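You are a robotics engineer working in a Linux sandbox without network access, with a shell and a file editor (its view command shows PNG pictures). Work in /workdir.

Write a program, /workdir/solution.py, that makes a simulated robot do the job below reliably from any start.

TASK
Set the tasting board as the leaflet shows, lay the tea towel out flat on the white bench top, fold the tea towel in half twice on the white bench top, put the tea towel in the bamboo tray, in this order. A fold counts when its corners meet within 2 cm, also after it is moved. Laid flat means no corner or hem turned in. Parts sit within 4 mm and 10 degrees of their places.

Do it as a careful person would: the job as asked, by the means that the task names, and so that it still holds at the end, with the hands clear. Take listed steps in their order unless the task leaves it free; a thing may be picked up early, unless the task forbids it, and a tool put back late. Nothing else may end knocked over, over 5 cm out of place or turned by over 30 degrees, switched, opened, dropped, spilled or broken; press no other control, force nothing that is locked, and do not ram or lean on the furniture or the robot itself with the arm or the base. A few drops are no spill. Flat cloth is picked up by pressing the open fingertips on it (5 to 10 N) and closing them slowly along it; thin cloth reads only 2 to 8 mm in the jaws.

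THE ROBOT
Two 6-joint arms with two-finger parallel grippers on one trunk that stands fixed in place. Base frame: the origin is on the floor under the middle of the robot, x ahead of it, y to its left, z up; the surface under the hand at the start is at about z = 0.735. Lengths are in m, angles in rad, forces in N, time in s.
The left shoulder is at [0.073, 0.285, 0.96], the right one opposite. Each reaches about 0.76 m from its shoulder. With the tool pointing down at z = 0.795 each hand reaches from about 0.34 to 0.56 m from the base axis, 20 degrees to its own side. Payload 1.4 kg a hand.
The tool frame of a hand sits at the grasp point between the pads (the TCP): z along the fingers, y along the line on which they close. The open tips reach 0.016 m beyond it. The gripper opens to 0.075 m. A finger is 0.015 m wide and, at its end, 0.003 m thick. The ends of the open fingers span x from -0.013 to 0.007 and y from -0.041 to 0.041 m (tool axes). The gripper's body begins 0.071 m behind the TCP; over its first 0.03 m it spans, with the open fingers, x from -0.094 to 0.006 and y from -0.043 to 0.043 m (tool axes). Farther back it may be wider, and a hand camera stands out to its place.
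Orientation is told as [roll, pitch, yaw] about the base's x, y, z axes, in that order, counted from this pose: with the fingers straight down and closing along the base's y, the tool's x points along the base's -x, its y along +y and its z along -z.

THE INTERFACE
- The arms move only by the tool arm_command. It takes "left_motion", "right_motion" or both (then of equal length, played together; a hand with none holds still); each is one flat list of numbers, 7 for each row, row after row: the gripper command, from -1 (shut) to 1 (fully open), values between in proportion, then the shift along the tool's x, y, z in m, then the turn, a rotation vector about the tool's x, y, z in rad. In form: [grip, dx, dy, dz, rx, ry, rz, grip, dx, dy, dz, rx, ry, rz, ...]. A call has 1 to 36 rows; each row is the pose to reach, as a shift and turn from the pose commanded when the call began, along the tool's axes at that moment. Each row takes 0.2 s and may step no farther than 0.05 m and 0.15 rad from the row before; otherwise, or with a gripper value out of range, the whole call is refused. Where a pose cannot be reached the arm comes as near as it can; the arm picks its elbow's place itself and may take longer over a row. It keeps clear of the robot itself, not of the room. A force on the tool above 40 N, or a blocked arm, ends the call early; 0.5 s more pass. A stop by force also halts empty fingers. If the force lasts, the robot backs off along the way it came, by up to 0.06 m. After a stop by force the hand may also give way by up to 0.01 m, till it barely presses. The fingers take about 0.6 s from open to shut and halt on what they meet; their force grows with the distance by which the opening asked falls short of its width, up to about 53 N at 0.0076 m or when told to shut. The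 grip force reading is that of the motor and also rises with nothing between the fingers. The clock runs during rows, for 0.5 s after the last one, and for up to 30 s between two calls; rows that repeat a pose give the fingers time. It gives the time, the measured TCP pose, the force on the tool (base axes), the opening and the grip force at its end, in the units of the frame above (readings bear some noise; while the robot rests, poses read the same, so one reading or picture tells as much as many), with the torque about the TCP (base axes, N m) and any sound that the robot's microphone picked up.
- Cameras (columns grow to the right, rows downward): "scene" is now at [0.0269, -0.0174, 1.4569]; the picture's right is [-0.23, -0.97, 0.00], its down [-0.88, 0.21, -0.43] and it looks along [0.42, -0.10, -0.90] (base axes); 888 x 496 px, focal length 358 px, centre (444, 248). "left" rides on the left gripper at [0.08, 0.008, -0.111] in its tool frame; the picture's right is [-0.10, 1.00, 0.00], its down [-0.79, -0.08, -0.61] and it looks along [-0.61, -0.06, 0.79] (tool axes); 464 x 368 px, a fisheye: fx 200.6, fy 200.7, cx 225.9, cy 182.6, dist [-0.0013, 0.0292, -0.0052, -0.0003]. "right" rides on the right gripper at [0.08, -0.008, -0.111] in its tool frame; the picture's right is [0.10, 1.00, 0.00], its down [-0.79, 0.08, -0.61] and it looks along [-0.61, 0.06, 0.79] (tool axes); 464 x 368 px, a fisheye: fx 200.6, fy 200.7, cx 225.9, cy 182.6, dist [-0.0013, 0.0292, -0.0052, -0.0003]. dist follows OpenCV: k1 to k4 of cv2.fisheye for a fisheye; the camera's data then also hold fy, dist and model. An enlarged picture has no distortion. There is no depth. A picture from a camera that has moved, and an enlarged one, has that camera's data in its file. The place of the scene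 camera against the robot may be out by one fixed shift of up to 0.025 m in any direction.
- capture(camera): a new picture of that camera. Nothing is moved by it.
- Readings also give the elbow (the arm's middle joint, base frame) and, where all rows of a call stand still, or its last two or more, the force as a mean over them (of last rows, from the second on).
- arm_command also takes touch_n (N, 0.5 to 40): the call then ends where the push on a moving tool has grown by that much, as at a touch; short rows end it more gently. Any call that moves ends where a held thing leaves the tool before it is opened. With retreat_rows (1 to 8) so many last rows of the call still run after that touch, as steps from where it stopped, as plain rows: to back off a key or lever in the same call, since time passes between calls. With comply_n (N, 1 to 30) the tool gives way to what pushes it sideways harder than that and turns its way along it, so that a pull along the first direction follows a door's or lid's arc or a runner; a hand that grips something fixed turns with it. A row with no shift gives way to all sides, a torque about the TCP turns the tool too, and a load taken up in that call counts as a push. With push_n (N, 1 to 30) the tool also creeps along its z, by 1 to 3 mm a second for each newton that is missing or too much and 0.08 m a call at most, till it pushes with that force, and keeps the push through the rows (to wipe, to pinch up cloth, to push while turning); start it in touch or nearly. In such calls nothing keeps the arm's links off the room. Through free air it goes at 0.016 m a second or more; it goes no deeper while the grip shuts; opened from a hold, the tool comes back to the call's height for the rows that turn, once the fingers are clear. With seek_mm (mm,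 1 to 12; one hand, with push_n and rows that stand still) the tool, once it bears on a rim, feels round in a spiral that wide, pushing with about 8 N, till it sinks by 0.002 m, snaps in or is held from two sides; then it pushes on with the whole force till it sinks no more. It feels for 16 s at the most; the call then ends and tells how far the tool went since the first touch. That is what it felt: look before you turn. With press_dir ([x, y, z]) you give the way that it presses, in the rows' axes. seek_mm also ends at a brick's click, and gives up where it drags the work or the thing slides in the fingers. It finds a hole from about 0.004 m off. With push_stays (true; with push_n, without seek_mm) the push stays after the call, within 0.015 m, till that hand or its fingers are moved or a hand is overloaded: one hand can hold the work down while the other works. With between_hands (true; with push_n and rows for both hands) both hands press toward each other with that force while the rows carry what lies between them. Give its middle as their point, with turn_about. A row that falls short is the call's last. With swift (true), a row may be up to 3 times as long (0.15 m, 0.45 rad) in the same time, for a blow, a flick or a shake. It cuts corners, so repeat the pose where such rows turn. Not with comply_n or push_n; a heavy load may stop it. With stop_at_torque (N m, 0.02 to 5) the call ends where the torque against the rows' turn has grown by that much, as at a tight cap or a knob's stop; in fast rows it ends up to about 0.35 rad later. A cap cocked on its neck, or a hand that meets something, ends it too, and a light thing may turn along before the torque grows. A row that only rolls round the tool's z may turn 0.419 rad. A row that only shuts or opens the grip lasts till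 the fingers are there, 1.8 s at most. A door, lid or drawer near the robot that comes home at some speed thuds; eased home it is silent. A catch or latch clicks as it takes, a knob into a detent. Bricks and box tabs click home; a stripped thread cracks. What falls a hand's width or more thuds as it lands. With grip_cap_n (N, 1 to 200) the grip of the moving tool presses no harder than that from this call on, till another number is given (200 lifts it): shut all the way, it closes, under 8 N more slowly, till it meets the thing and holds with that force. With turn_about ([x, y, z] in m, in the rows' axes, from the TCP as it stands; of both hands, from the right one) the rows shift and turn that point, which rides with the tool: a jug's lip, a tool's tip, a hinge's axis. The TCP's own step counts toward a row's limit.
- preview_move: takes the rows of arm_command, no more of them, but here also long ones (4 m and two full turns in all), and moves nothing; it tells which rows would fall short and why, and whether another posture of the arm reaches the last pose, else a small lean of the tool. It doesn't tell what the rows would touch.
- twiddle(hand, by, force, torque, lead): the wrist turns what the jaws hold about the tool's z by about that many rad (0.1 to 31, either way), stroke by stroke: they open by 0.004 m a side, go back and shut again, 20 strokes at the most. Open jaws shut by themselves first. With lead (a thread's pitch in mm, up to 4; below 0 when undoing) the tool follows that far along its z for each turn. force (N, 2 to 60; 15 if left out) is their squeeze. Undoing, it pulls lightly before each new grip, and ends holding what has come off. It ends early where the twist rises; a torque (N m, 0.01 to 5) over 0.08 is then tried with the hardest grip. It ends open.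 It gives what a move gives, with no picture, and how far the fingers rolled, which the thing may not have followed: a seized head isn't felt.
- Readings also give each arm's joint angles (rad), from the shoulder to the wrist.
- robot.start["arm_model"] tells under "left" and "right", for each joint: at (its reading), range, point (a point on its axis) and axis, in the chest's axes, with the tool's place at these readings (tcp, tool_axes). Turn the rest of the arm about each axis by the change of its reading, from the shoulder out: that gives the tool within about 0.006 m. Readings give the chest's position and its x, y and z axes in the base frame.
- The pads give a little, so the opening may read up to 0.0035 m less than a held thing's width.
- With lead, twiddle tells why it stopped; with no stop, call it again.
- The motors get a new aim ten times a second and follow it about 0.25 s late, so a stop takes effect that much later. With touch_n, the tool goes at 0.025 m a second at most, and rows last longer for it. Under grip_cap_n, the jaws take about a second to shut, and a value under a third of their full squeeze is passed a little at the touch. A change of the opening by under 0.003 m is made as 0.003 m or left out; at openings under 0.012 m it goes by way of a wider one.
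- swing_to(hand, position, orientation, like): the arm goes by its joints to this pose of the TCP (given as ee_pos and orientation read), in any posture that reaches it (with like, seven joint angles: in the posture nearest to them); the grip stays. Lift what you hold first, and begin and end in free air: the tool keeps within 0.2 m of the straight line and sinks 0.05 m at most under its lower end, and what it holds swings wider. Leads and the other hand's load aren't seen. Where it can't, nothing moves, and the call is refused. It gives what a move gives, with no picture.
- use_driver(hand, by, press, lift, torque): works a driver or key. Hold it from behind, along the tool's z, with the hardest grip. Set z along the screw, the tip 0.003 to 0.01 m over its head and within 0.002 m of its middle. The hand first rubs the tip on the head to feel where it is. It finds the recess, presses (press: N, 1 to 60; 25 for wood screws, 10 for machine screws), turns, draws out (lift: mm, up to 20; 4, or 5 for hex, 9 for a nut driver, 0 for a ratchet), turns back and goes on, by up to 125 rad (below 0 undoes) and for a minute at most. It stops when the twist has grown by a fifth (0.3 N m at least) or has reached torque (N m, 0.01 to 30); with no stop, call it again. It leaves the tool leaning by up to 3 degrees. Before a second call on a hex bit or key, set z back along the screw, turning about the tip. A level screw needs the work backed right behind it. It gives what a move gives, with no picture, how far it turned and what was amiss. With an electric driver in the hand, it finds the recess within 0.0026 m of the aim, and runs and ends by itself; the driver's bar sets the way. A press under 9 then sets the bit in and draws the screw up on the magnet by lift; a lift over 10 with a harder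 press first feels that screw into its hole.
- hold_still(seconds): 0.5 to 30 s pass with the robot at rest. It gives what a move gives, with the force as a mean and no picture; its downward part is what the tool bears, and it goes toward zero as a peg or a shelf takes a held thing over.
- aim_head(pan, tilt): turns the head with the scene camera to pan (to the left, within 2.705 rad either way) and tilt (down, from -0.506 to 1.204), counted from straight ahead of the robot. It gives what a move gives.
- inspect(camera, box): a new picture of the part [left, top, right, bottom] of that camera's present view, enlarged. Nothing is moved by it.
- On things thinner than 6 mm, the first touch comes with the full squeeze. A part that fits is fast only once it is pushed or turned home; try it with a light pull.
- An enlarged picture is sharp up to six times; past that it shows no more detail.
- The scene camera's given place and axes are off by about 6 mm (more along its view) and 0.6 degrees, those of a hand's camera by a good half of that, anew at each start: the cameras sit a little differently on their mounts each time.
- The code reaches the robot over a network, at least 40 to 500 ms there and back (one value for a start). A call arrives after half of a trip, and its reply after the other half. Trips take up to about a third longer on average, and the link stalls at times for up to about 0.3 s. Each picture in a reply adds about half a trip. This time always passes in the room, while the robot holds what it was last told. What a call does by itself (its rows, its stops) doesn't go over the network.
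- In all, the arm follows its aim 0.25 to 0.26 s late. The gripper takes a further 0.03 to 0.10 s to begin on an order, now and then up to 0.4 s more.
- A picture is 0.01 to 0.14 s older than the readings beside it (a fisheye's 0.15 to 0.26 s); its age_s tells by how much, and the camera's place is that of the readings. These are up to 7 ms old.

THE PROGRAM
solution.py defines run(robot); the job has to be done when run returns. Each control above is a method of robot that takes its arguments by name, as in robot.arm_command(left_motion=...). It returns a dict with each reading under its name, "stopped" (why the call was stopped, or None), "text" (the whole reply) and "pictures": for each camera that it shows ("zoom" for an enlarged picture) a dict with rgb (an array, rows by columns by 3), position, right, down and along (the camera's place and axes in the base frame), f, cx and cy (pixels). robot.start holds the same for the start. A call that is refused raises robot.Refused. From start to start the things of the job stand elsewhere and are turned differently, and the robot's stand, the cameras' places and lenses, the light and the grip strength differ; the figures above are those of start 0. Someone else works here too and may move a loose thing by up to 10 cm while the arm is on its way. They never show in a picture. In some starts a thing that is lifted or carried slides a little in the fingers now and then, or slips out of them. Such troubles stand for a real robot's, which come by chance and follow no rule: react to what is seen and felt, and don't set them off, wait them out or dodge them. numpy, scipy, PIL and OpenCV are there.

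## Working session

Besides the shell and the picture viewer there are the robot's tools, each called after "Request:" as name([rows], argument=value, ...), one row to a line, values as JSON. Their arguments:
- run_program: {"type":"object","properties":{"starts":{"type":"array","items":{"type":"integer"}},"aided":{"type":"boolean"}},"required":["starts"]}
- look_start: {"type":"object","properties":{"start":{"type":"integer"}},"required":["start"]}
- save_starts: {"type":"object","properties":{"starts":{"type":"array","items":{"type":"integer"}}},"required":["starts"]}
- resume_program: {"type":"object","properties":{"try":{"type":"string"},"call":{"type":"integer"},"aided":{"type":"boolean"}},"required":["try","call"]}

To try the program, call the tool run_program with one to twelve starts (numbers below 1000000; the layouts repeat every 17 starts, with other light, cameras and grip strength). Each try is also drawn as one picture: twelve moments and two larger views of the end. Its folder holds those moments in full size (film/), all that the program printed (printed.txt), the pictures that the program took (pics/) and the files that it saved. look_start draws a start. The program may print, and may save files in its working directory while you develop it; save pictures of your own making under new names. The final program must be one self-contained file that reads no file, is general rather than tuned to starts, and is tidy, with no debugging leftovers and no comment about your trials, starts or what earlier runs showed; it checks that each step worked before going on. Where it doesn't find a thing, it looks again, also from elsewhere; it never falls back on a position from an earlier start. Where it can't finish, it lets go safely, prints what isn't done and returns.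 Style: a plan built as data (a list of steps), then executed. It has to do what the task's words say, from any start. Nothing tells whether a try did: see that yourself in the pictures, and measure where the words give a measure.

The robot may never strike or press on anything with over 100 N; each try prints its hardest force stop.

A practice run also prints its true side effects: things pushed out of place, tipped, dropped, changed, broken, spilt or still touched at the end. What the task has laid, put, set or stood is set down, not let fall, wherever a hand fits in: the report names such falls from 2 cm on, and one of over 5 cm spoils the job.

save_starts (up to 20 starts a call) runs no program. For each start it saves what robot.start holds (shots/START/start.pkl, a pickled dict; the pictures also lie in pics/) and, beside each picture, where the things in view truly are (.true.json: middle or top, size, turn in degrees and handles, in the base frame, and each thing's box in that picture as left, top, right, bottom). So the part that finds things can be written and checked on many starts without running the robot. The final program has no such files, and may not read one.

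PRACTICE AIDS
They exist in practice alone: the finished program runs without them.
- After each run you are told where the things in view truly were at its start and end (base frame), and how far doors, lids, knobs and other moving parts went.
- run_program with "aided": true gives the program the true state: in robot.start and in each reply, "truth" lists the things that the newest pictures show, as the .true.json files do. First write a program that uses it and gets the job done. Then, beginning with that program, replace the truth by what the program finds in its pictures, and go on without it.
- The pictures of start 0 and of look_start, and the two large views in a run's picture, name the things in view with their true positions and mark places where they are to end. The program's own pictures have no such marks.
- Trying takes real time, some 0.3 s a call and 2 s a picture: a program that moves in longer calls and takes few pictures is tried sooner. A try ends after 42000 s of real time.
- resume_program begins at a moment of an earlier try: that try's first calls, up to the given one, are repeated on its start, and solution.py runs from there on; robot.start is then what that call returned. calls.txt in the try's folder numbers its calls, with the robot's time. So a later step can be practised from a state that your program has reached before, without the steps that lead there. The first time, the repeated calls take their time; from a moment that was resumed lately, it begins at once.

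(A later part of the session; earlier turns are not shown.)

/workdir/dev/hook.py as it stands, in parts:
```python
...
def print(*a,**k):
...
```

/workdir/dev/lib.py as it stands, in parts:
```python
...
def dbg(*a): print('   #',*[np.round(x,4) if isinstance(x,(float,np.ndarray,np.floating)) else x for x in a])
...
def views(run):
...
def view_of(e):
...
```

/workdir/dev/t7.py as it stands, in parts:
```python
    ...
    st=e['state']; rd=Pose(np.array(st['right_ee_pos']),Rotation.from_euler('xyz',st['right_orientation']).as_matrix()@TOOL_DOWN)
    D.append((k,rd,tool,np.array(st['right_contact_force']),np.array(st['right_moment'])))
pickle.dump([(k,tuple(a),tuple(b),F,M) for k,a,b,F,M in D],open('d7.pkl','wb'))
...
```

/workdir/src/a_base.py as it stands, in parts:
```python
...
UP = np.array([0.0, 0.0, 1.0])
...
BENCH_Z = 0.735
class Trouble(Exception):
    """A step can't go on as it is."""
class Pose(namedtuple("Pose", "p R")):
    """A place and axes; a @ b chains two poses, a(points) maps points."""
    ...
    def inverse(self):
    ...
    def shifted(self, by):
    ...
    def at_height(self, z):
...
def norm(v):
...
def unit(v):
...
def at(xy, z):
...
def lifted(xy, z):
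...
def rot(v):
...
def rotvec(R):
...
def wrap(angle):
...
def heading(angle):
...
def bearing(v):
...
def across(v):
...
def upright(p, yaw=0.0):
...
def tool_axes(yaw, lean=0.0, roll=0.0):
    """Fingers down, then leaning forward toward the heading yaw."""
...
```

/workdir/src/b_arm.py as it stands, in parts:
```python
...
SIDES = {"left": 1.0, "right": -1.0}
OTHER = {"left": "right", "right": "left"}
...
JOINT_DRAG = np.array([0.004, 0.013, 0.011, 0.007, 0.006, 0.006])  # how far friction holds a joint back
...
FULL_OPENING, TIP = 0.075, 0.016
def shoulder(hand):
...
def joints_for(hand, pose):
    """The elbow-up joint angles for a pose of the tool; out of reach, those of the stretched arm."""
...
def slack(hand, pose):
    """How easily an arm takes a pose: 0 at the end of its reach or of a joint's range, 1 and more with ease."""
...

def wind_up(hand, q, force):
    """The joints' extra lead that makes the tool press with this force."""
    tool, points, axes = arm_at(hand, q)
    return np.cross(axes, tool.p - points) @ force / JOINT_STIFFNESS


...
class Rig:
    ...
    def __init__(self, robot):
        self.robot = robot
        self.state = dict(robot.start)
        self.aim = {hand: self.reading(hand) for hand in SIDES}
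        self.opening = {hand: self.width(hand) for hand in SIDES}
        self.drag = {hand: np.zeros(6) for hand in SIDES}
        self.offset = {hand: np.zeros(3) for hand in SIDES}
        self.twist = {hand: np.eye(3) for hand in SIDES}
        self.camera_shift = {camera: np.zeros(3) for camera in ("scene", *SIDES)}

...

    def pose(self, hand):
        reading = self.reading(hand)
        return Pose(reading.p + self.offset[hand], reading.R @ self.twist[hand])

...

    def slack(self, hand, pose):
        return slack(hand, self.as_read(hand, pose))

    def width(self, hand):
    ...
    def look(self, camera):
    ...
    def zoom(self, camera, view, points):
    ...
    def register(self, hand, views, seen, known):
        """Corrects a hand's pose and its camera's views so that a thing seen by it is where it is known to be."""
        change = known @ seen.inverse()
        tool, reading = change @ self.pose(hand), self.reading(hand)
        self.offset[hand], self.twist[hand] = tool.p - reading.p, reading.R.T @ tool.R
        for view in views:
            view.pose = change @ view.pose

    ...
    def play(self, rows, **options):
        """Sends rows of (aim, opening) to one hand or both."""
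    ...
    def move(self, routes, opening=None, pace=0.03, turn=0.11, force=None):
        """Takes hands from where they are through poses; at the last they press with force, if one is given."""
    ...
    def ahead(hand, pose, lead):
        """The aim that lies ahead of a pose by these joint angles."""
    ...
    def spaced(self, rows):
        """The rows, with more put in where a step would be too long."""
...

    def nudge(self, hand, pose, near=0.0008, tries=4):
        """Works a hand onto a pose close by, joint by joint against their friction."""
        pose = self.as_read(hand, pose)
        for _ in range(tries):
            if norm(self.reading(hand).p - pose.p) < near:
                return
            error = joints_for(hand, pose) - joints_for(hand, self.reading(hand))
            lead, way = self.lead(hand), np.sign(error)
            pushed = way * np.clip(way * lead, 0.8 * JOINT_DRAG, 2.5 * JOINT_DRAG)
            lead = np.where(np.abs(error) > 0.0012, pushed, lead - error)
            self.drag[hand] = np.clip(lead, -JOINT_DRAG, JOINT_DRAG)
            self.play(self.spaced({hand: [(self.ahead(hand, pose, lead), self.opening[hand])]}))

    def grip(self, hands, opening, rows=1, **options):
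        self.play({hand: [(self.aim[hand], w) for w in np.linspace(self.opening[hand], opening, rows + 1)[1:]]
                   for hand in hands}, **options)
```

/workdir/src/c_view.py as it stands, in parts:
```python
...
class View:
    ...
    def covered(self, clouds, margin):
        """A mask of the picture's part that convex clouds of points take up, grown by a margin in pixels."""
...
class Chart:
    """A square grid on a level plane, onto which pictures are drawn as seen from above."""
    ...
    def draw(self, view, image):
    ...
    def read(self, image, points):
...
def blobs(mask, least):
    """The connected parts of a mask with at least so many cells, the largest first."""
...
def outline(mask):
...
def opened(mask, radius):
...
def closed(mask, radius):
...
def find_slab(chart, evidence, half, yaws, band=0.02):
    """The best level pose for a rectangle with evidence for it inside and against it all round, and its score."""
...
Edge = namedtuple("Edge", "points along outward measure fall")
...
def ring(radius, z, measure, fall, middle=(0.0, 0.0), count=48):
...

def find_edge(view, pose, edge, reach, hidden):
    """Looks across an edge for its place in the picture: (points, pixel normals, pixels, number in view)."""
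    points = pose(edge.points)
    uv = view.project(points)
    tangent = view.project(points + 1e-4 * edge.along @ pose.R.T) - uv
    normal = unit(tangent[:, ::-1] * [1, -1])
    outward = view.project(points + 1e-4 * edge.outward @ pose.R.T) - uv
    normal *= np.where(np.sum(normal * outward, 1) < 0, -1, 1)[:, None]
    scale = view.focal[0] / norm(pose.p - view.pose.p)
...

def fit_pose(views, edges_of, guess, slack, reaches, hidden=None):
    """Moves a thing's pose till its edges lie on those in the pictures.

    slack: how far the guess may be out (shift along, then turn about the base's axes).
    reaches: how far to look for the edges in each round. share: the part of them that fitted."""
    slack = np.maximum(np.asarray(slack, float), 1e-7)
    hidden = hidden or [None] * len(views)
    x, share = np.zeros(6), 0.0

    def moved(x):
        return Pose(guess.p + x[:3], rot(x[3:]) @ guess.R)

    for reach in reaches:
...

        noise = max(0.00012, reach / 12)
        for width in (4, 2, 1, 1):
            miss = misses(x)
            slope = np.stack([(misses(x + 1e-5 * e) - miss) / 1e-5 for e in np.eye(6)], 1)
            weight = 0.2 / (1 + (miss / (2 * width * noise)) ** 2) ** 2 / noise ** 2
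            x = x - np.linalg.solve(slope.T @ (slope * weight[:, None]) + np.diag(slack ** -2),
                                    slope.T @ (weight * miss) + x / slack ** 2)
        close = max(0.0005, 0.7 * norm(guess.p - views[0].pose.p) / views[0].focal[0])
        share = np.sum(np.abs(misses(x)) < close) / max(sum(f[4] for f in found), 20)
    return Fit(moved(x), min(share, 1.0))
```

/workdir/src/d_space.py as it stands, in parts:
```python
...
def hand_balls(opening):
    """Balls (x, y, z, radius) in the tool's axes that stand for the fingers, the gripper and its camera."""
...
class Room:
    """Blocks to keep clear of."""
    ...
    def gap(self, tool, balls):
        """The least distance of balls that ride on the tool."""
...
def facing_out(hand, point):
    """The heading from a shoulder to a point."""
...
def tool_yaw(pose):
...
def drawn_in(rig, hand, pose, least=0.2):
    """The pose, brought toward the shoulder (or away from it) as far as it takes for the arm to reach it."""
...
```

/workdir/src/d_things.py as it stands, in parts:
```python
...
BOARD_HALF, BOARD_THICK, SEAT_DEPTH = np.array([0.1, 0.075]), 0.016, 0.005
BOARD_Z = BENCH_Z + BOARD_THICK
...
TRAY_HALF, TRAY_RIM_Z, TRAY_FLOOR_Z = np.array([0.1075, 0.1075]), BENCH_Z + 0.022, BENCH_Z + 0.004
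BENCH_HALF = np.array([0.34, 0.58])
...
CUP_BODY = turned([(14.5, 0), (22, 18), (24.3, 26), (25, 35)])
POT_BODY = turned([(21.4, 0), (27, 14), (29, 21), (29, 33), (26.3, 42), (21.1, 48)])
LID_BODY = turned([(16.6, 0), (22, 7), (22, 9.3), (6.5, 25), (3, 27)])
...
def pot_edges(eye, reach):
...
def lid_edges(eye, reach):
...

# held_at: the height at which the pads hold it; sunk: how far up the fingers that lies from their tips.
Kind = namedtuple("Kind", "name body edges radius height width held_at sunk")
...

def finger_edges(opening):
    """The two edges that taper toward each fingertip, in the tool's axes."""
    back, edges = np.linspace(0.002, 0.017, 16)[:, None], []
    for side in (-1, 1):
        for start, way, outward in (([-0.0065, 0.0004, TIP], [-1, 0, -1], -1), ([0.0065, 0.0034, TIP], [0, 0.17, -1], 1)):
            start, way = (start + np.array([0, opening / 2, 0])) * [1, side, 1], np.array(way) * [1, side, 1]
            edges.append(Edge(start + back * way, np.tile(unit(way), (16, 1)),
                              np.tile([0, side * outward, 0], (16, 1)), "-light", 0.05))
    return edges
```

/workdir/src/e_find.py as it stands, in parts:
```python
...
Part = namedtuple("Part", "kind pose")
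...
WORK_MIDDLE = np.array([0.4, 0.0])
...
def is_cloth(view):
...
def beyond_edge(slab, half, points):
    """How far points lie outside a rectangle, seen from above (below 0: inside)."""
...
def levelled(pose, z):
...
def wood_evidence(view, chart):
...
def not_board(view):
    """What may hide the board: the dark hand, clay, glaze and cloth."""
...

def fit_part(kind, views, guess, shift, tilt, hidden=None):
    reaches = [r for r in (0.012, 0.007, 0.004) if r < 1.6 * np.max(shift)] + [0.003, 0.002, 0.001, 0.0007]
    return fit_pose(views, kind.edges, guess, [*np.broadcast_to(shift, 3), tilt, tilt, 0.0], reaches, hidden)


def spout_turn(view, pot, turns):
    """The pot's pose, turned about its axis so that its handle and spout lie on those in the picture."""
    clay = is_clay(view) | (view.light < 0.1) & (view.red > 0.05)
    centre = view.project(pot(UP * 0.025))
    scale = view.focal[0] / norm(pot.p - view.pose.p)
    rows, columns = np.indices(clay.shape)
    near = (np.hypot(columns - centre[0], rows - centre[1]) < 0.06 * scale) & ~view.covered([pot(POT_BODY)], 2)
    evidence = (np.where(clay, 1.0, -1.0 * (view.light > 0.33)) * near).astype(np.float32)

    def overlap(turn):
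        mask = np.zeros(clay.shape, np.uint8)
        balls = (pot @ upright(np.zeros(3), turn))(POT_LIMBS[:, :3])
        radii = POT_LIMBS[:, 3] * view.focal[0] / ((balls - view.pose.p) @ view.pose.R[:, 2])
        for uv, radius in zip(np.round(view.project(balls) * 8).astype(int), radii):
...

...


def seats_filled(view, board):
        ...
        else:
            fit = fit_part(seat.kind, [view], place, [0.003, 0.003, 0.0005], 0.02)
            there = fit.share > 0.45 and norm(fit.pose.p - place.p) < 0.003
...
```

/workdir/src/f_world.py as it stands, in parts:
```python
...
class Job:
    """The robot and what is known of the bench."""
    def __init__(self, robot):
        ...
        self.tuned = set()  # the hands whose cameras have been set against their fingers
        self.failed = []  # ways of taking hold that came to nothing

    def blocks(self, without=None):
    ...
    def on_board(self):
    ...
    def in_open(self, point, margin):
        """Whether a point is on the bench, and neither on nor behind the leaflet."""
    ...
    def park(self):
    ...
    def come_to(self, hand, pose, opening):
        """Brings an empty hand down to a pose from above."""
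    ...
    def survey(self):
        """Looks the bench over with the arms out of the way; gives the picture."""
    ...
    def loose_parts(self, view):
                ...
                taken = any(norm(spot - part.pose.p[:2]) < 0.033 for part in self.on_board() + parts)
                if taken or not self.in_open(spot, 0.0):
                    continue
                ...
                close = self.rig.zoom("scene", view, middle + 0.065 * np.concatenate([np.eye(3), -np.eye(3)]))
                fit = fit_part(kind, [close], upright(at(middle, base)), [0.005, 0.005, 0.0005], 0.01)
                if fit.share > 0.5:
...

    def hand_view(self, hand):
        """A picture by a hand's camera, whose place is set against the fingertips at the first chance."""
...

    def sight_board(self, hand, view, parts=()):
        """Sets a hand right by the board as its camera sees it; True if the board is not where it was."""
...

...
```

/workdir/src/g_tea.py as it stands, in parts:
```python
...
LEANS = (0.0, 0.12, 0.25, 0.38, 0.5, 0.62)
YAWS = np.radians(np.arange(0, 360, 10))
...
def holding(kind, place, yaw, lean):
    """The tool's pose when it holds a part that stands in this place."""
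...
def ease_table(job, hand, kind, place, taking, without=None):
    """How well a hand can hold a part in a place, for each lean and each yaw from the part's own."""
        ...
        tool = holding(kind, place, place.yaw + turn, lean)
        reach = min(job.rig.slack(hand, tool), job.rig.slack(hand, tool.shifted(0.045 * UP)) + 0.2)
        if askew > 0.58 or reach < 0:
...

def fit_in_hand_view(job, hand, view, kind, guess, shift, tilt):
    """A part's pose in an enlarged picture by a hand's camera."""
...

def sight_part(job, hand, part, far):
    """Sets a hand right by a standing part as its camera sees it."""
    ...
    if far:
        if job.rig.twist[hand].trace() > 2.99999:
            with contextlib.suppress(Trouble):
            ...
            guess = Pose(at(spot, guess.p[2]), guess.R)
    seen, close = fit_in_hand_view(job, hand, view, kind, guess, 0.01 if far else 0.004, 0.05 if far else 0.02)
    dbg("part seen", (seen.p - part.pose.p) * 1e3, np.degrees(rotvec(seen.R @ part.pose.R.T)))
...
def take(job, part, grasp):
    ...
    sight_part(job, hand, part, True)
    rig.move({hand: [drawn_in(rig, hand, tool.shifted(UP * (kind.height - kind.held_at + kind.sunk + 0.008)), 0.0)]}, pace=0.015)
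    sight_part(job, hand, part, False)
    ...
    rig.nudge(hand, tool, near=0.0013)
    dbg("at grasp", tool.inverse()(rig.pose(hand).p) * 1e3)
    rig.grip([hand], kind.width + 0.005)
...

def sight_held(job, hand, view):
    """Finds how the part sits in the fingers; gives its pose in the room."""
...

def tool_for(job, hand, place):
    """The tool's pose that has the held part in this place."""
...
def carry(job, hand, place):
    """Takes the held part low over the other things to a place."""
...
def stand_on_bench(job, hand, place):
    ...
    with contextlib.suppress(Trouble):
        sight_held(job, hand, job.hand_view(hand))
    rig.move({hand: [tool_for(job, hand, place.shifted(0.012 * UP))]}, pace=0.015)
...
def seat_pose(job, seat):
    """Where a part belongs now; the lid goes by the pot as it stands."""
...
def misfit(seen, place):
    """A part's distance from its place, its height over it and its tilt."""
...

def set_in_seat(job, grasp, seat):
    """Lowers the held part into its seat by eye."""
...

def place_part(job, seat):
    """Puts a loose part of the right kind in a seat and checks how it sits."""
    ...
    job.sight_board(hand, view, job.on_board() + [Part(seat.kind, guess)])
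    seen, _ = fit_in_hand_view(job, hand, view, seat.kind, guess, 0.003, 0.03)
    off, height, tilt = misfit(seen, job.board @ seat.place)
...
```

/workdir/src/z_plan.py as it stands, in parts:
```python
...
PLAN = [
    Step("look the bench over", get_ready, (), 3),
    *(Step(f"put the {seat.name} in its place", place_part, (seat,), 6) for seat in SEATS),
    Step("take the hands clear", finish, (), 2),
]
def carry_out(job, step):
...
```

```bash
cd /workdir; python3 - <<'E'
import re
def sub(f,a,b,n=1):
    s=open(f).read(); assert s.count(a)>=1,(f,a); open(f,'w').write(s.replace(a,b) if n==0 else s.replace(a,b,n))
def between(f,a,b,new):
    s=open(f).read(); i=s.index(a); j=s.index(b,i) if b else len(s); open(f,'w').write(s[:i]+new+s[j:])
f='src/b_arm.py'
sub(f,'def wind_up(','''def wrist_axes(hand, pose):
    """The directions about which the wrist's three joints turn the tool."""
    z = pose.R[:, 2]
    pitch = at(across(heading(bearing(pose([-0.044, 0, -0.1664]) - shoulder(hand)))), 0)
    return np.array([pitch, unit(np.cross(pitch, z)), z])


def wind_up(''')
sub(f,'''        self.twist = {hand: np.eye(3) for hand in SIDES}
''','''        self.twist = {hand: np.zeros(3) for hand in SIDES}
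        self.friction = {hand: JOINT_DRAG for hand in SIDES}
''')
between(f,'    def pose(self, hand):','    def slack(self','''    def wrist_error(self, hand, reading):
        return rot(self.twist[hand] @ wrist_axes(hand, reading))

    def pose(self, hand):
        reading = self.reading(hand)
        return Pose(reading.p + self.offset[hand], self.wrist_error(hand, reading) @ reading.R)

    def as_read(self, hand, pose):
        reading = pose
        for _ in range(2):
            reading = Pose(pose.p - self.offset[hand], self.wrist_error(hand, reading).T @ pose.R)
        return reading

''')
sub(f,'''        self.offset[hand], self.twist[hand] = tool.p - reading.p, reading.R.T @ tool.R
''','''        self.offset[hand] = tool.p - reading.p
        self.twist[hand] = np.linalg.solve(wrist_axes(hand, reading).T, rotvec(tool.R @ reading.R.T))
''')
between(f,'    def nudge(','    def grip(','''    def settle(self, hand, pose, sink=False):
        """Backs a hand off and brings it down onto a pose close by; with sink, it only goes on down.

        Each joint turns the same way every time, so that its friction and play repeat."""
        pose = self.as_read(hand, pose)
        rise = joints_for(hand, pose.shifted(0.007 * UP)) - joints_for(hand, pose)
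        way = np.where(rise < -1e-5, -1.0, 1.0)
        lead, back = -way * self.friction[hand], rise + 0.006 * way
        if sink:
            aims = [self.ahead(hand, self.reading(hand).toward(pose, share), lead) for share in (0.25, 0.5, 0.75, 1)]
        else:
            leads = [back + 1.5 * way * JOINT_DRAG] * 2 + [lead + share * back for share in (1, 0.6, 0.3, 0)]
            aims = [self.ahead(hand, pose, each) for each in leads]
        self.play(self.spaced({hand: [(aim, self.opening[hand]) for aim in aims]}))
        self.drag[hand] = -way * JOINT_DRAG
        if not sink:
            self.friction[hand] = np.clip(-way * self.lead(hand), -JOINT_DRAG, 3 * JOINT_DRAG)

''')
f='src/c_view.py'
sub(f,'def fit_pose(views, edges_of, guess, slack, reaches, hidden=None):','def fit_pose(views, edges_of, guess, slack, reaches, hidden=None, near=0.0005):')
sub(f,'share: the part of them that fitted."""','share: the part of them that came near."""')
sub(f,'close = max(0.0005, 0.7','close = max(near, 0.7')
sub(f,'def find_edge(','''def part_of(edge, keep):
    return Edge(edge.points[keep], edge.along[keep], edge.outward[keep], edge.measure, edge.fall)


def find_edge(''')
f='src/d_things.py'
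between(f,'# held_at:','def finger_edges','''def seated_pot_edges(eye, reach):
    return [part_of(edge, edge.points[:, 2] > 0.01) for edge in pot_edges(eye, reach)]


def seated_lid_edges(eye, reach):
    """The far side of the lid's outline, and the dark band round its rim on the near side."""
    far, band, toward = lid_edges(eye, reach)[0], ring(0.022, 0.0093, "light", 0.015), at(unit(eye[:2]), 0)
    return [part_of(far, far.outward @ toward < 0), part_of(band, band.outward @ toward > 0.3)]


# held_at: the height at which the pads hold it; sunk: how far up the fingers that lies from their tips.
# drop, play: how deep its seat is, and how far off the middle it still goes in.
Kind = namedtuple("Kind", "name body edges seated_edges radius height width held_at sunk drop play")
CUP = Kind("cup", CUP_BODY, cup_edges, cup_edges, 0.025, 0.035, 0.049, 0.028, 0.009, SEAT_DEPTH, 0.0011)
POT = Kind("teapot", POT_BODY, pot_edges, seated_pot_edges, 0.029, 0.048, 0.057, 0.027, 0.011, SEAT_DEPTH, 0.0011)
LID = Kind("lid", LID_BODY, lid_edges, seated_lid_edges, 0.022, 0.027, 0.0125, 0.022, 0.005, 0.007, 0.0016)


def finger_clouds(opening):
    """Points round each finger, in the tool's axes."""
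    cloud = np.array([(x, opening / 2 + y, TIP - back) for back in (0.0, 0.06)
                      for x in (0.0065, -0.0065 - back) for y in (0.0, 0.0034 + 0.17 * back)])
    return [cloud, cloud * [1, -1, 1]]


''')
f='src/e_find.py'
between(f,'def fit_part(','def spout_turn','''def fit_part(edges, view, guess, shift, tilt, hidden=None):
    reaches = [r for r in (0.012, 0.007, 0.004, 0.003) if r < 1.6 * np.max(shift)] + [0.002, 0.001, 0.0007]
    return fit_pose([view], edges, guess, [*np.broadcast_to(shift, 3), tilt, tilt, 0.0], reaches, [hidden])


''')
sub(f,'fit_part(seat.kind, [view], place,','fit_part(seat.kind.seated_edges, view, place,')
f='src/f_world.py'
sub(f,'fit_part(kind, [close], upright','fit_part(kind.edges, close, upright')
sub(f,'''if taken or not self.in_open(spot, 0.0):''','''if taken or not self.in_open(spot, 0.03):''')
between(f,'    def sight_board(',None,'''    def finger_mask(self, hand, view):
        tool = self.rig.pose(hand)
        return view.covered([tool(cloud) for cloud in finger_clouds(self.rig.width(hand))], 2).astype(np.float32)

    def sight_board(self, hand, view, parts=()):
        """Sets a hand right by the board as its camera sees it; True if the board is not where it was."""
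        hidden = np.maximum(not_board(view), view.covered([part.pose(part.kind.body) for part in parts], 3))
        seen = sight_slab(view, self.board, BOARD_HALF, board_edges, hidden)
        moved = norm(seen.p - self.board.p) > 0.035 or abs(wrap(seen.yaw - self.board.yaw)) > 0.17
        if moved:
            self.board = levelled(seen, BOARD_Z)
        self.rig.register(hand, [view], seen, self.board)
        self.sighted.add(hand)
        return moved

    def sight_tray(self, hand, view):
        """Sets a hand right by the tray as its camera sees it."""
        rim = self.tray.at_height(TRAY_RIM_Z)
        seen = sight_slab(view, rim, TRAY_HALF, tray_edges, not_board(view))
        if norm(seen.p - rim.p) > 0.04:
            raise Trouble("the tray isn't where it was")
        self.rig.register(hand, [view], seen, rim)
        self.sighted.add(hand)


def sight_slab(view, guess, half, edges, hidden):
    """The pose of the board or the tray in a picture by a hand's camera."""
    def fitted(start, reaches):
        return fit_pose([view], edges, start, [0.012, 0.012, 0.008, 0.04, 0.04, 0.08],
                        [*reaches, 0.006, 0.003, 0.002, 0.001], [hidden])

    fit = fitted(guess, [])
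    if fit.share < 0.75:
        chart = Chart(guess.p, 0.27, 0.004, guess.p[2])
        rough, _ = find_slab(chart, wood_evidence(view, chart), half, guess.yaw + np.arange(-0.6, 0.61, 0.06))
        fit = max(fit, *(fitted(start, reaches) for start in (guess, rough) for reaches in ([0.012], [0.02, 0.012])),
                  key=lambda f: f.share)
    dbg("slab seen", (fit.pose.p - guess.p) * 1e3, np.degrees(rotvec(fit.pose.R @ guess.R.T)), fit.share)
    if fit.share < 0.5:
        raise Trouble("the hand's camera doesn't show the board or the tray clearly")
    return fit.pose
''')
sub(f,'''        self.failed = []''','''        self.sighted = set()  # the hands that have been set right by the board or the tray
        self.failed = []''')
f='src/g_tea.py'
sub(f,'job.rig.slack(hand, tool.shifted(0.045 * UP)) + 0.2)','job.rig.slack(hand, tool.shifted(0.045 * UP)) + 0.15) / 0.7')
between(f,'def fit_in_hand_view','def sight_part','''def fit_in_hand_view(job, hand, view, kind, edges, guess, *slacks):
    """A part's pose in an enlarged picture by a hand's camera; a later (shift, tilt) counts if it fits clearly better."""
    reach = (0.06 if kind is POT else 0.035) + 1.5 * slacks[-1][0]
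    close = job.rig.zoom(hand, view, guess(UP * kind.height * 0.6) + reach * np.concatenate([np.eye(3), -np.eye(3)]))
    fits = [fit_part(edges, close, guess, shift, tilt, job.finger_mask(hand, close)) for shift, tilt in slacks]
    fit = max(enumerate(fits), key=lambda each: each[1].share - 0.1 * each[0])[1]
    dbg("shares", *[each.share for each in fits])
    if fit.share < 0.45:
        raise Trouble(f"the hand's camera doesn't show the {kind.name} clearly")
    if kind is POT:
        return spout_turn(close, fit.pose, np.arange(-0.6, 0.61, 0.1)), close
    return fit.pose, close


''')
sub(f,'if job.rig.twist[hand].trace() > 2.99999:','if hand not in job.sighted:')
sub(f,'fit_in_hand_view(job, hand, view, kind, guess, 0.01 if far else 0.004, 0.05 if far else 0.02)','fit_in_hand_view(job, hand, view, kind, kind.edges, guess, (0.01, 0.04) if far else (0.004, 0.015))')
between(f,'    rig.move({hand: [drawn_in(rig, hand, tool.shifted(UP * (kind.height','    dbg("at grasp"','''    above = tool.shifted(UP * (kind.height - kind.held_at + kind.sunk + 0.008))
    rig.move({hand: [drawn_in(rig, hand, above, 0.0)]}, pace=0.015)
    sight_part(job, hand, part, False)
    rig.move({hand: [above.toward(tool, 0.3), tool]}, pace=0.008)
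    for _ in range(3):
        sight_part(job, hand, part, False)
        if norm(rig.pose(hand).p - tool.p) < 0.0022:
            break
        rig.settle(hand, tool)
''')
between(f,'def sight_held','def tool_for','''def sight_held(job, hand, view, edges):
    """Finds how the part sits in the fingers; gives its pose in the room."""
    rig, (kind, held) = job.rig, job.held[hand]
    if rig.width(hand) < kind.width - 0.008:
        raise Trouble(f"the {kind.name} has slipped out")
    seen, _ = fit_in_hand_view(job, hand, view, kind, edges, rig.pose(hand) @ held, (0.0015, 0.015), (0.006, 0.12))
    job.held[hand] = Part(kind, rig.pose(hand).inverse() @ seen)
    dbg("held", (job.held[hand].pose.p - held.p) * 1e3, np.degrees(rotvec(job.held[hand].pose.R @ held.R.T)))
    return seen


''')
sub(f,'sight_held(job, hand, job.hand_view(hand))','sight_held(job, hand, job.hand_view(hand), job.held[hand].kind.edges)')
between(f,'def set_in_seat','def place_part','''def yaw_for_seat(job, grasp, seat):
    """The best yaw of the tool for putting the held part in its seat."""
    place = seat_pose(job, seat)
    eases = ease_table(job, grasp.hand, seat.kind, place, False)[LEANS.index(grasp.lean)]
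    if seat.kind is POT:
        turn = tool_yaw(tool_for(job, grasp.hand, place)) - place.yaw
        eases = np.where(np.abs(wrap(YAWS - turn)) < YAWS[1], eases, -9)
    if eases.max() < -2:
        raise Trouble("the board has been moved out of this grasp's reach")
    return place.yaw + YAWS[eases.argmax()]


def set_in_seat(job, grasp, seat):
    """Lowers the held part into its seat by eye."""
    rig, hand, kind, yaw = job.rig, grasp.hand, seat.kind, grasp.put

    def goal(height):
        place = seat_pose(job, seat)
        return upright(place.p + height * UP, place.yaw if kind is POT else yaw)

    def tool_over(height):
        """The tool's pose for the part at this height, as upright as the arm can have it."""
        now = rig.pose(hand) @ job.held[hand].pose
        tools = [tool_for(job, hand, Pose(goal(height).p, now.toward(goal(height), share).R)) for share in (1, 0.5, 0)]
        return next((tool for tool in tools if rig.slack(hand, tool) > 0.02), tools[-1])

    carry(job, hand, goal(kind.drop + 0.02))
    sunk = False
    for attempt in range(16):
        view = job.hand_view(hand)
        if not sunk:
            sight_held(job, hand, view, kind.seated_edges if kind is LID else kind.edges)
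        if job.sight_board(hand, view, job.on_board() + [Part(kind, rig.pose(hand) @ job.held[hand].pose)]):
            yaw = yaw_for_seat(job, grasp, seat)
            carry(job, hand, goal(kind.drop + 0.02))
            continue
        seen = rig.pose(hand) @ job.held[hand].pose
        off, height, tilt = misfit(seen, goal(0))
        dbg("seat", sunk, (seen.p - goal(0).p) * 1e3, np.degrees(tilt), np.degrees(wrap(seen.yaw - goal(0).yaw)))
        if height < 0.0018 and off < 0.003:
            return
        sunk = not sunk and height < kind.drop + 0.007 and off < kind.play * (1 + attempt / 16)
        if sunk:
            rig.settle(hand, rig.pose(hand).shifted(-(height + 0.002) * UP), sink=True)
        else:
            rig.settle(hand, tool_over(kind.drop + (0.004 if attempt else 0.006)))
    raise Trouble(f"the {kind.name} doesn't go into its place")


''')
sub(f,'seen, _ = fit_in_hand_view(job, hand, view, seat.kind, guess, 0.003, 0.03)','seen, _ = fit_in_hand_view(job, hand, view, seat.kind, seat.kind.seated_edges, guess, (0.0015, 0.015), (0.005, 0.1))')
E
cd dev; cat > t8.py <<'E'
from lib import *
V=views('009*')
class J: pass
for k in (384,390,438,445,452,459,463):
    e=V[k]; v=view_of(e); tool=Pose(*e['tools']['right'])
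    lean=0.25 if k<400 else 0.38
    held=holding(LID,upright([0,0,0]),0,lean).inverse()
    hid=v.covered([tool(c) for c in finger_clouds(0.0124)],2).astype(np.float32)
    for sl in ((0.0015,0.015),(0.006,0.12)):
        f=fit_part(LID.seated_edges,v,tool@held,*sl,hid); h=tool.inverse()@f.pose
        print(k,np.round((h.p-held.p)*1e3,1),np.round(np.degrees(rotvec(h.R@held.R.T)),1),round(f.share,2),end=' | ')
    print()
for k in (192,198,205,212,217,221,225,229):
    e=V[k]; v=view_of(e); tool=Pose(*e['tools']['right'])
    held=holding(POT,upright([0,0,0]),0,0.5).inverse()
    hid=v.covered([tool(c) for c in finger_clouds(0.0568)],2).astype(np.float32)
    for ed in (POT.edges,POT.seated_edges):
      for sl in ((0.0015,0.015),(0.006,0.12)):
        f=fit_part(ed,v,tool@held,*sl,hid); h=tool.inverse()@f.pose
        print(k,np.round((h.p-held.p)*1e3,1),round(f.share,2),end=' | ')
    print()
E
python3 t8.py
```

```text
384 [1.6 0.3 1.3] [-0.1  0.5  0. ] 0.8 | 384 [1.7 0.3 1.2] [-0.1  0.7  0. ] 0.8 | 
390 [1.5 0.2 1.7] [-0.2  0.6  0. ] 0.8 | 390 [2.3 0.1 1.1] [-0.4 -2.3  0.1] 0.74 | 
438 [1.5 0.3 1.7] [-0.1  0.5  0. ] 0.76 | 438 [2.3 0.3 1.2] [-0.3 -3.2  0.1] 0.69 | 
445 [ 1.  -0.1  2.1] [-0.1  0.4  0. ] 0.75 | 445 [ 1.8 -0.1  1.6] [-0.2 -3.3  0.1] 0.77 | 
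452 [ 1.4 -0.2  1.7] [-0.1  0.4  0. ] 0.69 | 452 [ 2.3 -0.3  1.1] [-0.2 -3.2  0.1] 0.69 | 
459 [1.4 0.1 1.8] [-0.1  0.4  0. ] 0.76 | 459 [2.3 0.  1.2] [-0.3 -3.1  0.1] 0.71 | 
463 [0.9 0.3 1.4] [-0.1  0.1  0. ] 0.73 | 463 [0.9 0.3 1.5] [-0.1  0.1  0. ] 0.73 | 
192 [-0.6  0.  -0.6] 0.19 | 192 [-1.8 -0.2 -2.4] 0.79 | 192 [-0.6  0.  -0.6] 0.25 | 192 [-2.2  0.4 -2. ] 0.62 | 
198 [-0.3 -1.2 -0.6] 0.24 | 198 [-1.8 -0.1 -3.4] 0.77 | 198 [-0.3 -1.2 -0.6] 0.31 | 198 [-2.   0.2 -3.2] 0.72 | 
205 [-0.4 -0.1 -1. ] 0.24 | 205 [-2.7 -0.4 -2. ] 0.71 | 205 [-0.3 -0.  -1. ] 0.3 | 205 [-1.6 -0.1 -3. ] 0.72 | 
212 [-0.5 -1.  -0.1] 0.18 | 212 [-2.7  0.9 -2.7] 0.63 | 212 [-0.5 -1.  -0.1] 0.24 | 212 [-2.4  0.3 -3. ] 0.72 | 
217 [-1.6  1.5  0.8] 0.2 | 217 [-2.6 -0.4 -2.5] 0.62 | 217 [-0.8  1.5  0.2] 0.25 | 217 [ 0.1  0.1 -4.9] 0.48 | 
221 [-0.5  0.8  0.1] 0.16 | 221 [-8.1  0.4  1. ] 0.53 | 221 [-0.5  0.8  0.1] 0.21 | 221 [-2.3  0.4 -2.9] 0.77 | 
225 [-0.3 -0.6 -0.5] 0.21 | 225 [-12.    2.9   5.5] 0.43 | 225 [-0.3 -0.6 -0.5] 0.28 | 225 [ 3.2 -0.1 -7.3] 0.53 | 
229 [0.5 1.  0.7] 0.19 | 229 [-9.   0.7  3.6] 0.55 | 229 [0.5 1.  0.7] 0.24 | 229 [-1.9  0.  -2.7] 0.77 | 
```

```bash
cd /workdir; cat > src/h_cloth.py <<'E'
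# ---------------------------------------------------------------- seeing the towel

class Cloth:
    """The towel as the scene camera sees it, drawn from above. line: its outline, counterclockwise, 1 mm a step."""

    def __init__(self, job):
        rig = job.rig
        view = rig.look("scene")
        chart = Chart(WORK_MIDDLE, 0.75, 0.004)
        mask = (chart.draw(view, is_cloth(view)) > 0.5) & (beyond_edge(job.bench, BENCH_HALF, chart.points) < 0.03)
        found = blobs(closed(opened(mask, 1), 3), 0.003 / chart.cell ** 2)
        if not found:
            raise Trouble("the tea towel isn't in view")
        points = chart.points[found[0]]
        low, high = points.min(0), points.max(0)
        self.chart = Chart((low + high) / 2, (high - low).max() / 2 + 0.04, 0.001, BENCH_Z + 0.001)
        self.view = rig.zoom("scene", view, np.concatenate([points + 0.025 * way for way in (*np.eye(3), *-np.eye(3))]))
        teal = self.chart.draw(self.view, self.view.teal)
        inside = opened(teal > 0.05, 2)
        self.mask = ndimage.binary_fill_holes(blobs(teal > 0.45 * np.median(teal[inside]), 100)[0])
        self.light = self.chart.draw(self.view, self.view.light)
        self.area = self.mask.sum() * self.chart.cell ** 2
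        self.middle = self.chart.points[self.mask].mean(0)[:2]
        line = ndimage.gaussian_filter1d(self.chart.place(outline(self.mask)), 1.2, axis=0, mode="wrap")
        if cv2.contourArea(line.astype(np.float32), True) < 0:
            line = line[::-1]
        run = np.concatenate([[0], np.cumsum(norm(np.roll(line, -1, 0) - line))])
        steps = np.arange(0, run[-1], 0.001)
        self.line = np.stack([np.interp(steps, run[:-1], column, period=run[-1]) for column in line.T], 1)

    def legs(self, steps):
        """The directions from each point of the outline to those so many steps back and ahead."""
        return [unit(np.roll(self.line, k, 0) - self.line) for k in (steps, -steps)]

    def angles(self, steps):
        """The outline's inner angle at each point, measured over so many steps."""
        back, ahead = self.legs(steps)
        return (np.arctan2(back[:, 1], back[:, 0]) - np.arctan2(ahead[:, 1], ahead[:, 0])) % (2 * np.pi)

    def outward(self, steps):
        """The heading that halves the outer angle at each point."""
        ahead = self.legs(steps)[1]
        return np.arctan2(ahead[:, 1], ahead[:, 0]) + self.angles(steps) / 2 + np.pi

    def edge_near(self, point, reach):
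        """The outline round a point, with that point as its origin."""
        back, ahead = self.legs(3)
        along = lifted(unit(ahead - back), 0.0)
        edge = Edge(lifted(self.line - point[:2], 0.0), along, np.cross(along, UP), "teal", 0.03)
        return part_of(edge, (norm(edge.points) < reach) & (np.arange(len(along)) % 3 == 0))

    def box(self):
        """The smallest rectangle round the outline: its corners, counterclockwise."""
        corners = cv2.boxPoints(cv2.minAreaRect(self.line.astype(np.float32))).astype(float)
        return corners if cv2.contourArea(corners.astype(np.float32), True) > 0 else corners[::-1]
E
cat > src/i_towel.py <<'E'
# ---------------------------------------------------------------- handling the towel

PINCH_FORCE, LAYER = 7.0, 0.0018
Pinch = namedtuple("Pinch", "ease hand spot yaw lean opening")


def tips_at(point, yaw, lean, roll=0.0):
    """The tool's pose with the lowest edge of its fingertips at a point."""
    R = tool_axes(yaw, lean, roll)
    return Pose(np.asarray(point, float) - R @ [0.0065 * np.clip(4 * lean, -1, 1), 0, TIP], R)


def lean_of(pose):
    return math.asin(pose.R[2, 0] * -1)


def tips_of(pose):
    return pose([0.0065 * np.clip(4 * lean_of(pose), -1, 1), 0, TIP])


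def leaning(rig, hand, point, yaw, least=0.0, roll=0.0):
    """The most upright pose, from a least lean on, in which a hand easily has its fingertips at a point."""
    most = np.interp(point[2], [BENCH_Z, BENCH_Z + 0.1], [0.75, 1.3])
    poses = [tips_at(point, yaw, lean, roll) for lean in np.arange(min(least, most), most + 0.01, 0.05)]
    return max(poses, key=lambda pose: min(rig.slack(hand, pose), 0.6))


def gap_to_other(job, hand, tool, balls):
    """How near balls on this tool come to the other hand as it stands."""
    other = hand_balls(job.rig.width(OTHER[hand]))
    apart = norm(tool(balls[:, :3])[:, None] - job.rig.pose(OTHER[hand])(other[:, :3]))
    return (apart - balls[:, 3:] - other[:, 3]).min()


def choose_pinch(job, hand, spot, closing, opening, leeway=0.3):
    """The best way for a hand to pinch at a spot, closing along about this heading."""
    room, balls, options = Room(job.blocks()), hand_balls(opening), []
    for half, turn, lean in itertools.product((0, np.pi), (0, -0.5, 0.5, -1, 1), LEANS):
        yaw = wrap(closing + np.pi / 2 + half + turn * leeway)
        tool = tips_at(at(spot, BENCH_Z), yaw, lean)
        reach = min(job.rig.slack(hand, tool), job.rig.slack(hand, tool.shifted(0.05 * UP)) + 0.15) / 0.7
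        if reach > 0:
            clear = min(room.gap(tool, balls) / 0.012, (gap_to_other(job, hand, tool, balls) - 0.015) / 0.02)
            cost = 0.4 * lean ** 2 + 0.2 * turn ** 2 + 0.12 * abs(wrap(yaw - facing_out(hand, spot)))
            options.append(Pinch(min(reach, clear, 1.0) - cost - 3 * (clear < 0.1), hand, np.array(spot), yaw, lean, opening))
    return max(options, key=lambda option: option.ease, default=Pinch(-9.0, hand, spot, 0.0, 0.0, opening))


def sight_cloth(job, hand, cloth, spot, reach, shift):
    """Sets a hand right by the towel's outline round a spot, as both cameras see it."""
    view, edge, known = job.hand_view(hand), cloth.edge_near(spot, reach), upright(at(spot, BENCH_Z + 0.001))
    fit = fit_pose([view], lambda eye, _: [edge], known, [*shift, 0.004, 0.004, 0.015], [0.012, 0.008, 0.005, 0.003],
                   [job.finger_mask(hand, view)], near=0.002)
    dbg("cloth seen", hand, (fit.pose.p - known.p) * 1e3, np.degrees(rotvec(fit.pose.R)), fit.share)
    if fit.share > 0.45:
        job.rig.register(hand, [view], fit.pose, known)
    return fit.share > 0.45


def tune(job, hand):
    """Has a hand look at the tray or the board, unless it has been set right by one of them."""
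    if hand in job.sighted:
        return
    slab = min((slab for slab in (job.tray, job.board) if slab), key=lambda s: norm((s.p - shoulder(hand))[:2]))
    yaw = facing_out(hand, slab.p)
    job.come_to(hand, drawn_in(job.rig, hand, Pose(at(slab.p[:2] - 0.06 * heading(yaw), 0.87), tool_axes(yaw, 0.1)), 0.4), 0.05)
    view = job.hand_view(hand)
    if slab is job.tray:
        job.sight_tray(hand, view)
    else:
        job.sight_board(hand, view, job.on_board())


def pinch(job, cloth, how, reach):
    """Presses the open fingertips on the towel and shuts them; gives the number of layers in the pleat."""
    rig, hand = job.rig, how.hand
    tool = tips_at(at(how.spot, BENCH_Z + 0.001), how.yaw, how.lean)
    job.come_to(hand, drawn_in(rig, hand, tool.shifted(0.045 * UP), 0.05), how.opening)
    sight_cloth(job, hand, cloth, how.spot, reach, [0.006, 0.006, 0.003])
    for _ in range(3):
        rig.move({hand: [tool.shifted(0.02 * UP), tool]}, pace=0.012, force=-PINCH_FORCE * UP)
        sunk = tool.p[2] - rig.pose(hand).p[2]
        rig.offset[hand] = rig.offset[hand] + sunk * UP
        sight_cloth(job, hand, cloth, how.spot, reach, [0.005, 0.005, 0.0005])
        dbg("pressed", hand, sunk * 1e3, (rig.pose(hand).p - tool.p) * 1e3, rig.state[hand + "_contact_force"])
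        if norm((rig.pose(hand).p - tool.p)[:2]) < 0.005:
            break
        rig.move({hand: [rig.pose(hand).shifted(0.02 * UP)]})
    rig.grip([hand], 0.0, rows=SHUT_ROWS, grip_cap_n=200)
    rig.move({hand: [rig.pose(hand).shifted(0.012 * UP)]})
    dbg("pinched", hand, rig.width(hand))
    return round(rig.width(hand) / LAYER)


SHUT_ROWS = 3


def span(rig):
    return norm(tips_of(rig.pose("left")) - tips_of(rig.pose("right")))


def both_at(rig, middle, yaw, apart, least=0.0, toe=0.0):
    """Poses for both hands side by side, facing along yaw and turned toward each other by toe."""
    return {hand: leaning(rig, hand, middle + side * apart / 2 * at(across(heading(yaw)), 0), yaw - side * toe, least)
            for hand, side in SIDES.items()}


def move_both(rig, stations, **options):
    rig.move({hand: [station[hand] for station in stations] for hand in SIDES}, **options)


def release(job, hands, opening=0.035):
    rig = job.rig
    rig.grip(hands, opening, rows=2)
    rig.move({hand: [drawn_in(rig, hand, rig.pose(hand).shifted(0.06 * UP), 0.02)] for hand in hands}, pace=0.02)
E
cat > dev/x1.py <<'E'
import os,re as _re
START=int(_re.search(r'start(\d+)',os.getcwd()+' start0').group(1))
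def true_towel(tag=''):
    t=[x for x in _S.get('truth') or [] if x['name']=='tea towel' and 'own_corners' in x]
    if not t: dbg('TRUE none',tag); return None,0
    C=np.array(t[0]['own_corners']); dbg('TRUE',tag,t[0].get('lies_open'),t[0]['top_z'],C.tolist(),'sides',norm(C-np.roll(C,-1,0)),'diag',norm(C[:2]-C[2:])); return C,t[0].get('lies_open')
def look_cloth(job,tag):
    job.park(); c=Cloth(job); C,op=true_towel(tag); b=c.box(); dbg('cloth area',c.area,'box',norm(b-np.roll(b,-1,0))); return c,C,op
def vertex(c,P,shift):
    a=c.angles(10); d=norm(c.line-(P[:2]+shift)); k=np.argmin(a+np.maximum(d-0.008,0)*120)
    return c.line[k],c.outward(14)[k],d[k],a[k]
def spread(job,c,C,shift,Y,V,attempt):
    rig=job.rig
    vs=[vertex(c,P,shift) for P in C]
    dbg('vertices',*[(round(v[2],3),round(np.degrees(v[3]))) for v in vs])
    q=[v[2]*60+abs(v[3]-1.65) for v in vs]
    i=min(range(4),key=lambda i:q[i]+q[(i+1)%4]+2*abs(unit(vs[i][0]-vs[(i+1)%4][0])[0])*(norm(vs[i][0]-vs[(i+1)%4][0])>0.18)); pair=sorted([vs[i],vs[(i+1)%4]],key=lambda v:-v[0][1]); dbg('pair',i)
    for hand,(p,out,_,_) in zip(SIDES,pair):
        how=choose_pinch(job,hand,p-V['inset']*heading(out),out+V['turn'],V['w'],0.5); dbg('how',*how)
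        if how.ease<-2: raise Trouble('no pinch')
        n=pinch(job,c,how,0.05)
        if n<1: raise Trouble('missed')
        t=tips_of(rig.pose(hand))
        if hand=='left':
            away=max(0.17-(t[1]-pair[1][0][1]),0)
            rig.move({hand:[leaning(rig,hand,at(t,0.79),how.yaw,how.lean),leaning(rig,hand,at(t+[0,away,0],0.80),facing_out(hand,t)*0.5+0.5*how.yaw,how.lean)]})
    m=(tips_of(rig.pose('left'))+tips_of(rig.pose('right')))/2; s=float(np.clip(span(rig),0.17,0.2))
    dbg('span',span(rig))
    rig.move({h:[leaning(rig,h,at(tips_of(rig.pose(h)),0.84),tool_yaw(rig.pose(h)),lean_of(rig.pose(h)))] for h in SIDES})
    Z=1.06; xs=0.5
    move_both(rig,[both_at(rig,np.array([m[0]*0.5+0.25,m[1]*0.5+Y*0.5,0.95]),0,s,0.5,0.3),both_at(rig,np.array([xs,Y,Z]),0,s,0.8,0.3)])
    for want in np.arange(0.22,0.37,0.025):
        move_both(rig,[both_at(rig,np.array([xs,Y,Z]),0,want,0.8,0.3)],pace=0.01)
        dbg('stretch',want,span(rig),rig.state['left_contact_force'],rig.state['right_contact_force'],rig.width('left'),rig.width('right'))
        if want-span(rig)>0.016: break
    s=span(rig)
    v=rig.look('scene'); rig.zoom('scene',v,np.array([[xs,Y+dy,z] for dy in(-.22,.22) for z in(0.72,1.1)])); true_towel('hung')
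    if min(rig.width(h) for h in SIDES)<0.0008: raise Trouble('lost')
    xn=V['xn']; xf=min(xn+0.42,0.70)
    if V['lay']=='toward':
        path=[(xf,Z-0.02,0.9),(xf-0.05,0.99,0.85),(xn+0.16,0.84,0.55),(xn+0.06,0.77,0.3),(xn+0.02,0.755,0.15),(xn,0.745,0.1)]
    else:
        path=[(0.27,Z,0.7),(0.30,0.98,0.6),(xn+0.13,0.84,0.5),(xn+0.22,0.77,0.5),(xn+0.25,0.755,0.5),(xn+0.27,0.745,0.5)]
    st=[both_at(rig,np.array([x,Y,z]),0,s+0.004,l,0.3) for x,z,l in path]
    dbg('slacks',[[round(rig.slack(h,p[h]),1) for h in SIDES] for p in st])
    move_both(rig,st[:1]); rig.grip(SIDES,0,rows=3); move_both(rig,st[1:],pace=0.025)
    dbg('laid',span(rig),tips_of(rig.pose('left')),tips_of(rig.pose('right')))
    v=rig.look('scene'); true_towel('laid')
    release(job,list(SIDES))
def frame(c):
    b=c.box(); k=np.argmin(b[:,0]+b[:,1]); b=np.roll(b,-k,0)   # near right, far right, far left, near left
    return b,unit(b[1]-b[0]),unit(b[3]-b[0])
def fold1(job,c,V):
    rig=job.rig; b,f,l=frame(c); a,e=V['f1']; mode=V['m1']; hows={}; goal={}
    for hand,far,near,side in(('left',b[2],b[3],1),('right',b[1],b[0],-1)):
        spot=far-a*f-side*e*l
        closing=bearing({'edge':l,'bis':f+side*l,'perp':f}[mode])
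        how=hows[hand]=choose_pinch(job,hand,spot,closing,V['w1'],0.2); dbg('how',*how)
        if pinch(job,c,how,0.12)<1: raise Trouble('missed far corner')
        goal[hand]=near+a*f-side*e*l
    st=[]
    for t in np.linspace(0,np.pi,9)[1:-1]:
        st.append({})
        for h in SIDES:
            p=hows[h].spot+(goal[h]-hows[h].spot)*(1-math.cos(t))/2
            st[-1][h]=leaning(rig,h,at(p,BENCH_Z+0.012+V['h1']*norm(goal[h]-hows[h].spot)*math.sin(t)**1.3),hows[h].yaw,hows[h].lean+(V['l1']-hows[h].lean)*t/np.pi)
    st.append({h:leaning(rig,h,at(goal[h],BENCH_Z+0.025),hows[h].yaw,V['l1']) for h in SIDES})
    move_both(rig,st,pace=0.025)
    for h,near in(('left',b[3]),('right',b[0])): sight_cloth(job,h,c,near,0.07,[0.005,0.005,0.002])
    move_both(rig,[{h:leaning(rig,h,at(goal[h],BENCH_Z+0.006),hows[h].yaw,V['l1']) for h in SIDES}],pace=0.008)
    for h in SIDES: job.hand_view(h); dbg('at goal',h,(tips_of(rig.pose(h))-at(goal[h],BENCH_Z))*1e3)
    rig.look('scene'); true_towel('fold1 held')
    release(job,list(SIDES))
def fold2(job,c,V):
    rig=job.rig; b,f,l=frame(c); a=V['a2']; s=V['s2']; hand=V['hand2']; side=SIDES[hand]
    src,dst=(b[3],b[0]) if side>0 else (b[0],b[3])
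    spot=src+s*f-side*a*l; goal=dst+s*f+side*a*l
    how=choose_pinch(job,hand,spot,bearing({'edge':f,'perp':l,'bis':f-side*l}[V['m2']]),V['w2'],0.2); dbg('how',*how)
    if pinch(job,c,how,0.07)<1: raise Trouble('missed')
    st=[leaning(rig,hand,at(spot+(goal-spot)*(1-math.cos(t))/2,BENCH_Z+0.015+0.33*norm(goal-spot)*math.sin(t)**1.3),how.yaw,how.lean) for t in np.linspace(0,np.pi,9)[1:-1]]
    st.append(leaning(rig,hand,at(goal,BENCH_Z+0.03),how.yaw,how.lean)); dbg('slacks',[round(rig.slack(hand,p),1) for p in st])
    rig.move({hand:st},pace=0.025); sight_cloth(job,hand,c,dst,0.07,[0.005,0.005,0.002])
    rig.move({hand:[leaning(rig,hand,at(goal,BENCH_Z+0.008),how.yaw,how.lean)]},pace=0.008); job.hand_view(hand)
    dbg('at goal',(tips_of(rig.pose(hand))-at(goal,BENCH_Z))*1e3,rig.width(hand)); rig.look('scene'); true_towel('fold2 held')
    release(job,[hand])
def main(robot):
    job=Job(robot); rig=job.rig; n=START//17
    carry_out(job,PLAN[0])
    B=np.array([t for t in _S['truth'] if t['name']=='tasting board'][0]['centre']) if any(t['name']=='tasting board' for t in _S['truth']) else None
    rig.look('scene'); B=np.array([t for t in _S['truth'] if t['name']=='tasting board'][0]['centre']); shift=(job.board.p-B)[:2]; dbg('shift',shift)
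    ok=[]
    for step in PLAN[1:6]:
        dbg('STEP',step.name); ok.append(carry_out(job,step._replace(tries=3)))
        if not ok[-1] and 'teapot' in step.name: break
    print('tea',ok,rig.state['clock'])
    job.survey(); job.rig.look('scene')
    P=VARIANTS[START]; V=dict(inset=0.012,w=0.04,turn=0,lay='toward',f1=(0.012,0.025),m1='edge',w1=0.04,h1=0.33,l1=0.15,a2=0.025,s2=0.065,m2='perp',w2=0.04,hand2='left'); V.update(P)
    x0=job.bench.p[0]-0.34; V['xn']=max(x0+0.05,0.315); Y=float(np.clip(0,job.board.p[1]+0.29,job.tray.p[1]-0.29)); dbg('STEP towel',V,Y)
    for hand in SIDES:
        try: tune(job,hand)
        except Trouble as t: print('tune',t)
    def safe(f,*a):
        try: f(job,*a); return True
        except Trouble as t:
            print(f.__name__,str(t)[:100])
            with contextlib.suppress(Trouble):
                rig.move({h:[leaning(rig,h,at(tips_of(rig.pose(h))*[0,1,0]+[min(rig.pose(h).p[0],0.5),0,0],0.79),tool_yaw(rig.pose(h)),0.3)] for h in SIDES if rig.width(h)<0.02 and rig.width(h)>0.0008} or {'left':[rig.pose('left')]})
            with contextlib.suppress(Trouble): release(job,list(SIDES))
    for attempt in range(4):
        c,C,op=look_cloth(job,'look'); b=c.box()
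        print('open',op)
        if op>0.93: break
        if attempt==3: return
        safe(spread,c,C,shift,Y,V,attempt)
    if not safe(fold1,c,V): return
    c,C,op=look_cloth(job,'fold1'); print('fold1',np.sort(norm(C[:,None]-C)[np.triu_indices(4,1)])[:2])
    if not safe(fold2,c,V): return
    c,C,op=look_cloth(job,'fold2'); print('fold2',np.sort(norm(C[:,None]-C)[np.triu_indices(4,1)]))
VARIANTS={
 2:dict(),
 3:dict(inset=0.025,w=0.035,m1='bis',f1=(0.012,0.012),m2='edge',a2=0.015),
 4:dict(lay='away',m1='edge',f1=(0.012,0.01),m2='bis',a2=0.02,s2=0.02),
 5:dict(turn=np.pi/2,inset=0.02,w=0.04,m1='perp',f1=(0.012,0.015),m2='perp',a2=0.012),
 9:dict(m1='bis',f1=(0.02,0.02),m2='edge',a2=0.015,s2=0.03,hand2='right'),
 10:dict(lay='away',inset=0.025,w=0.035,m2='perp',a2=0.035,w2=0.06,hand2='right'),
 16:dict(m1='edge',f1=(0.008,0.012),w1=0.035,h1=0.25,m2='perp',s2=0.02,a2=0.02),
 6:dict(m1='perp',f1=(0.025,0.015),w1=0.035,m2='edge',a2=0.015,w2=0.06),
}
E
cd dev; python3 build.py x1.py; python3 - <<'E'
from lib import *
p=tips_at(np.array([.4,0,.735]),0.3,0.4); print(lean_of(p),tips_of(p),tool_yaw(p))
E
grep -n "getcwd\|cwd" ../runs/00*/printed.txt | head -3
```

```text
1870 lines
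0.4 [0.4   0.    0.735] 0.2999999999999998
```

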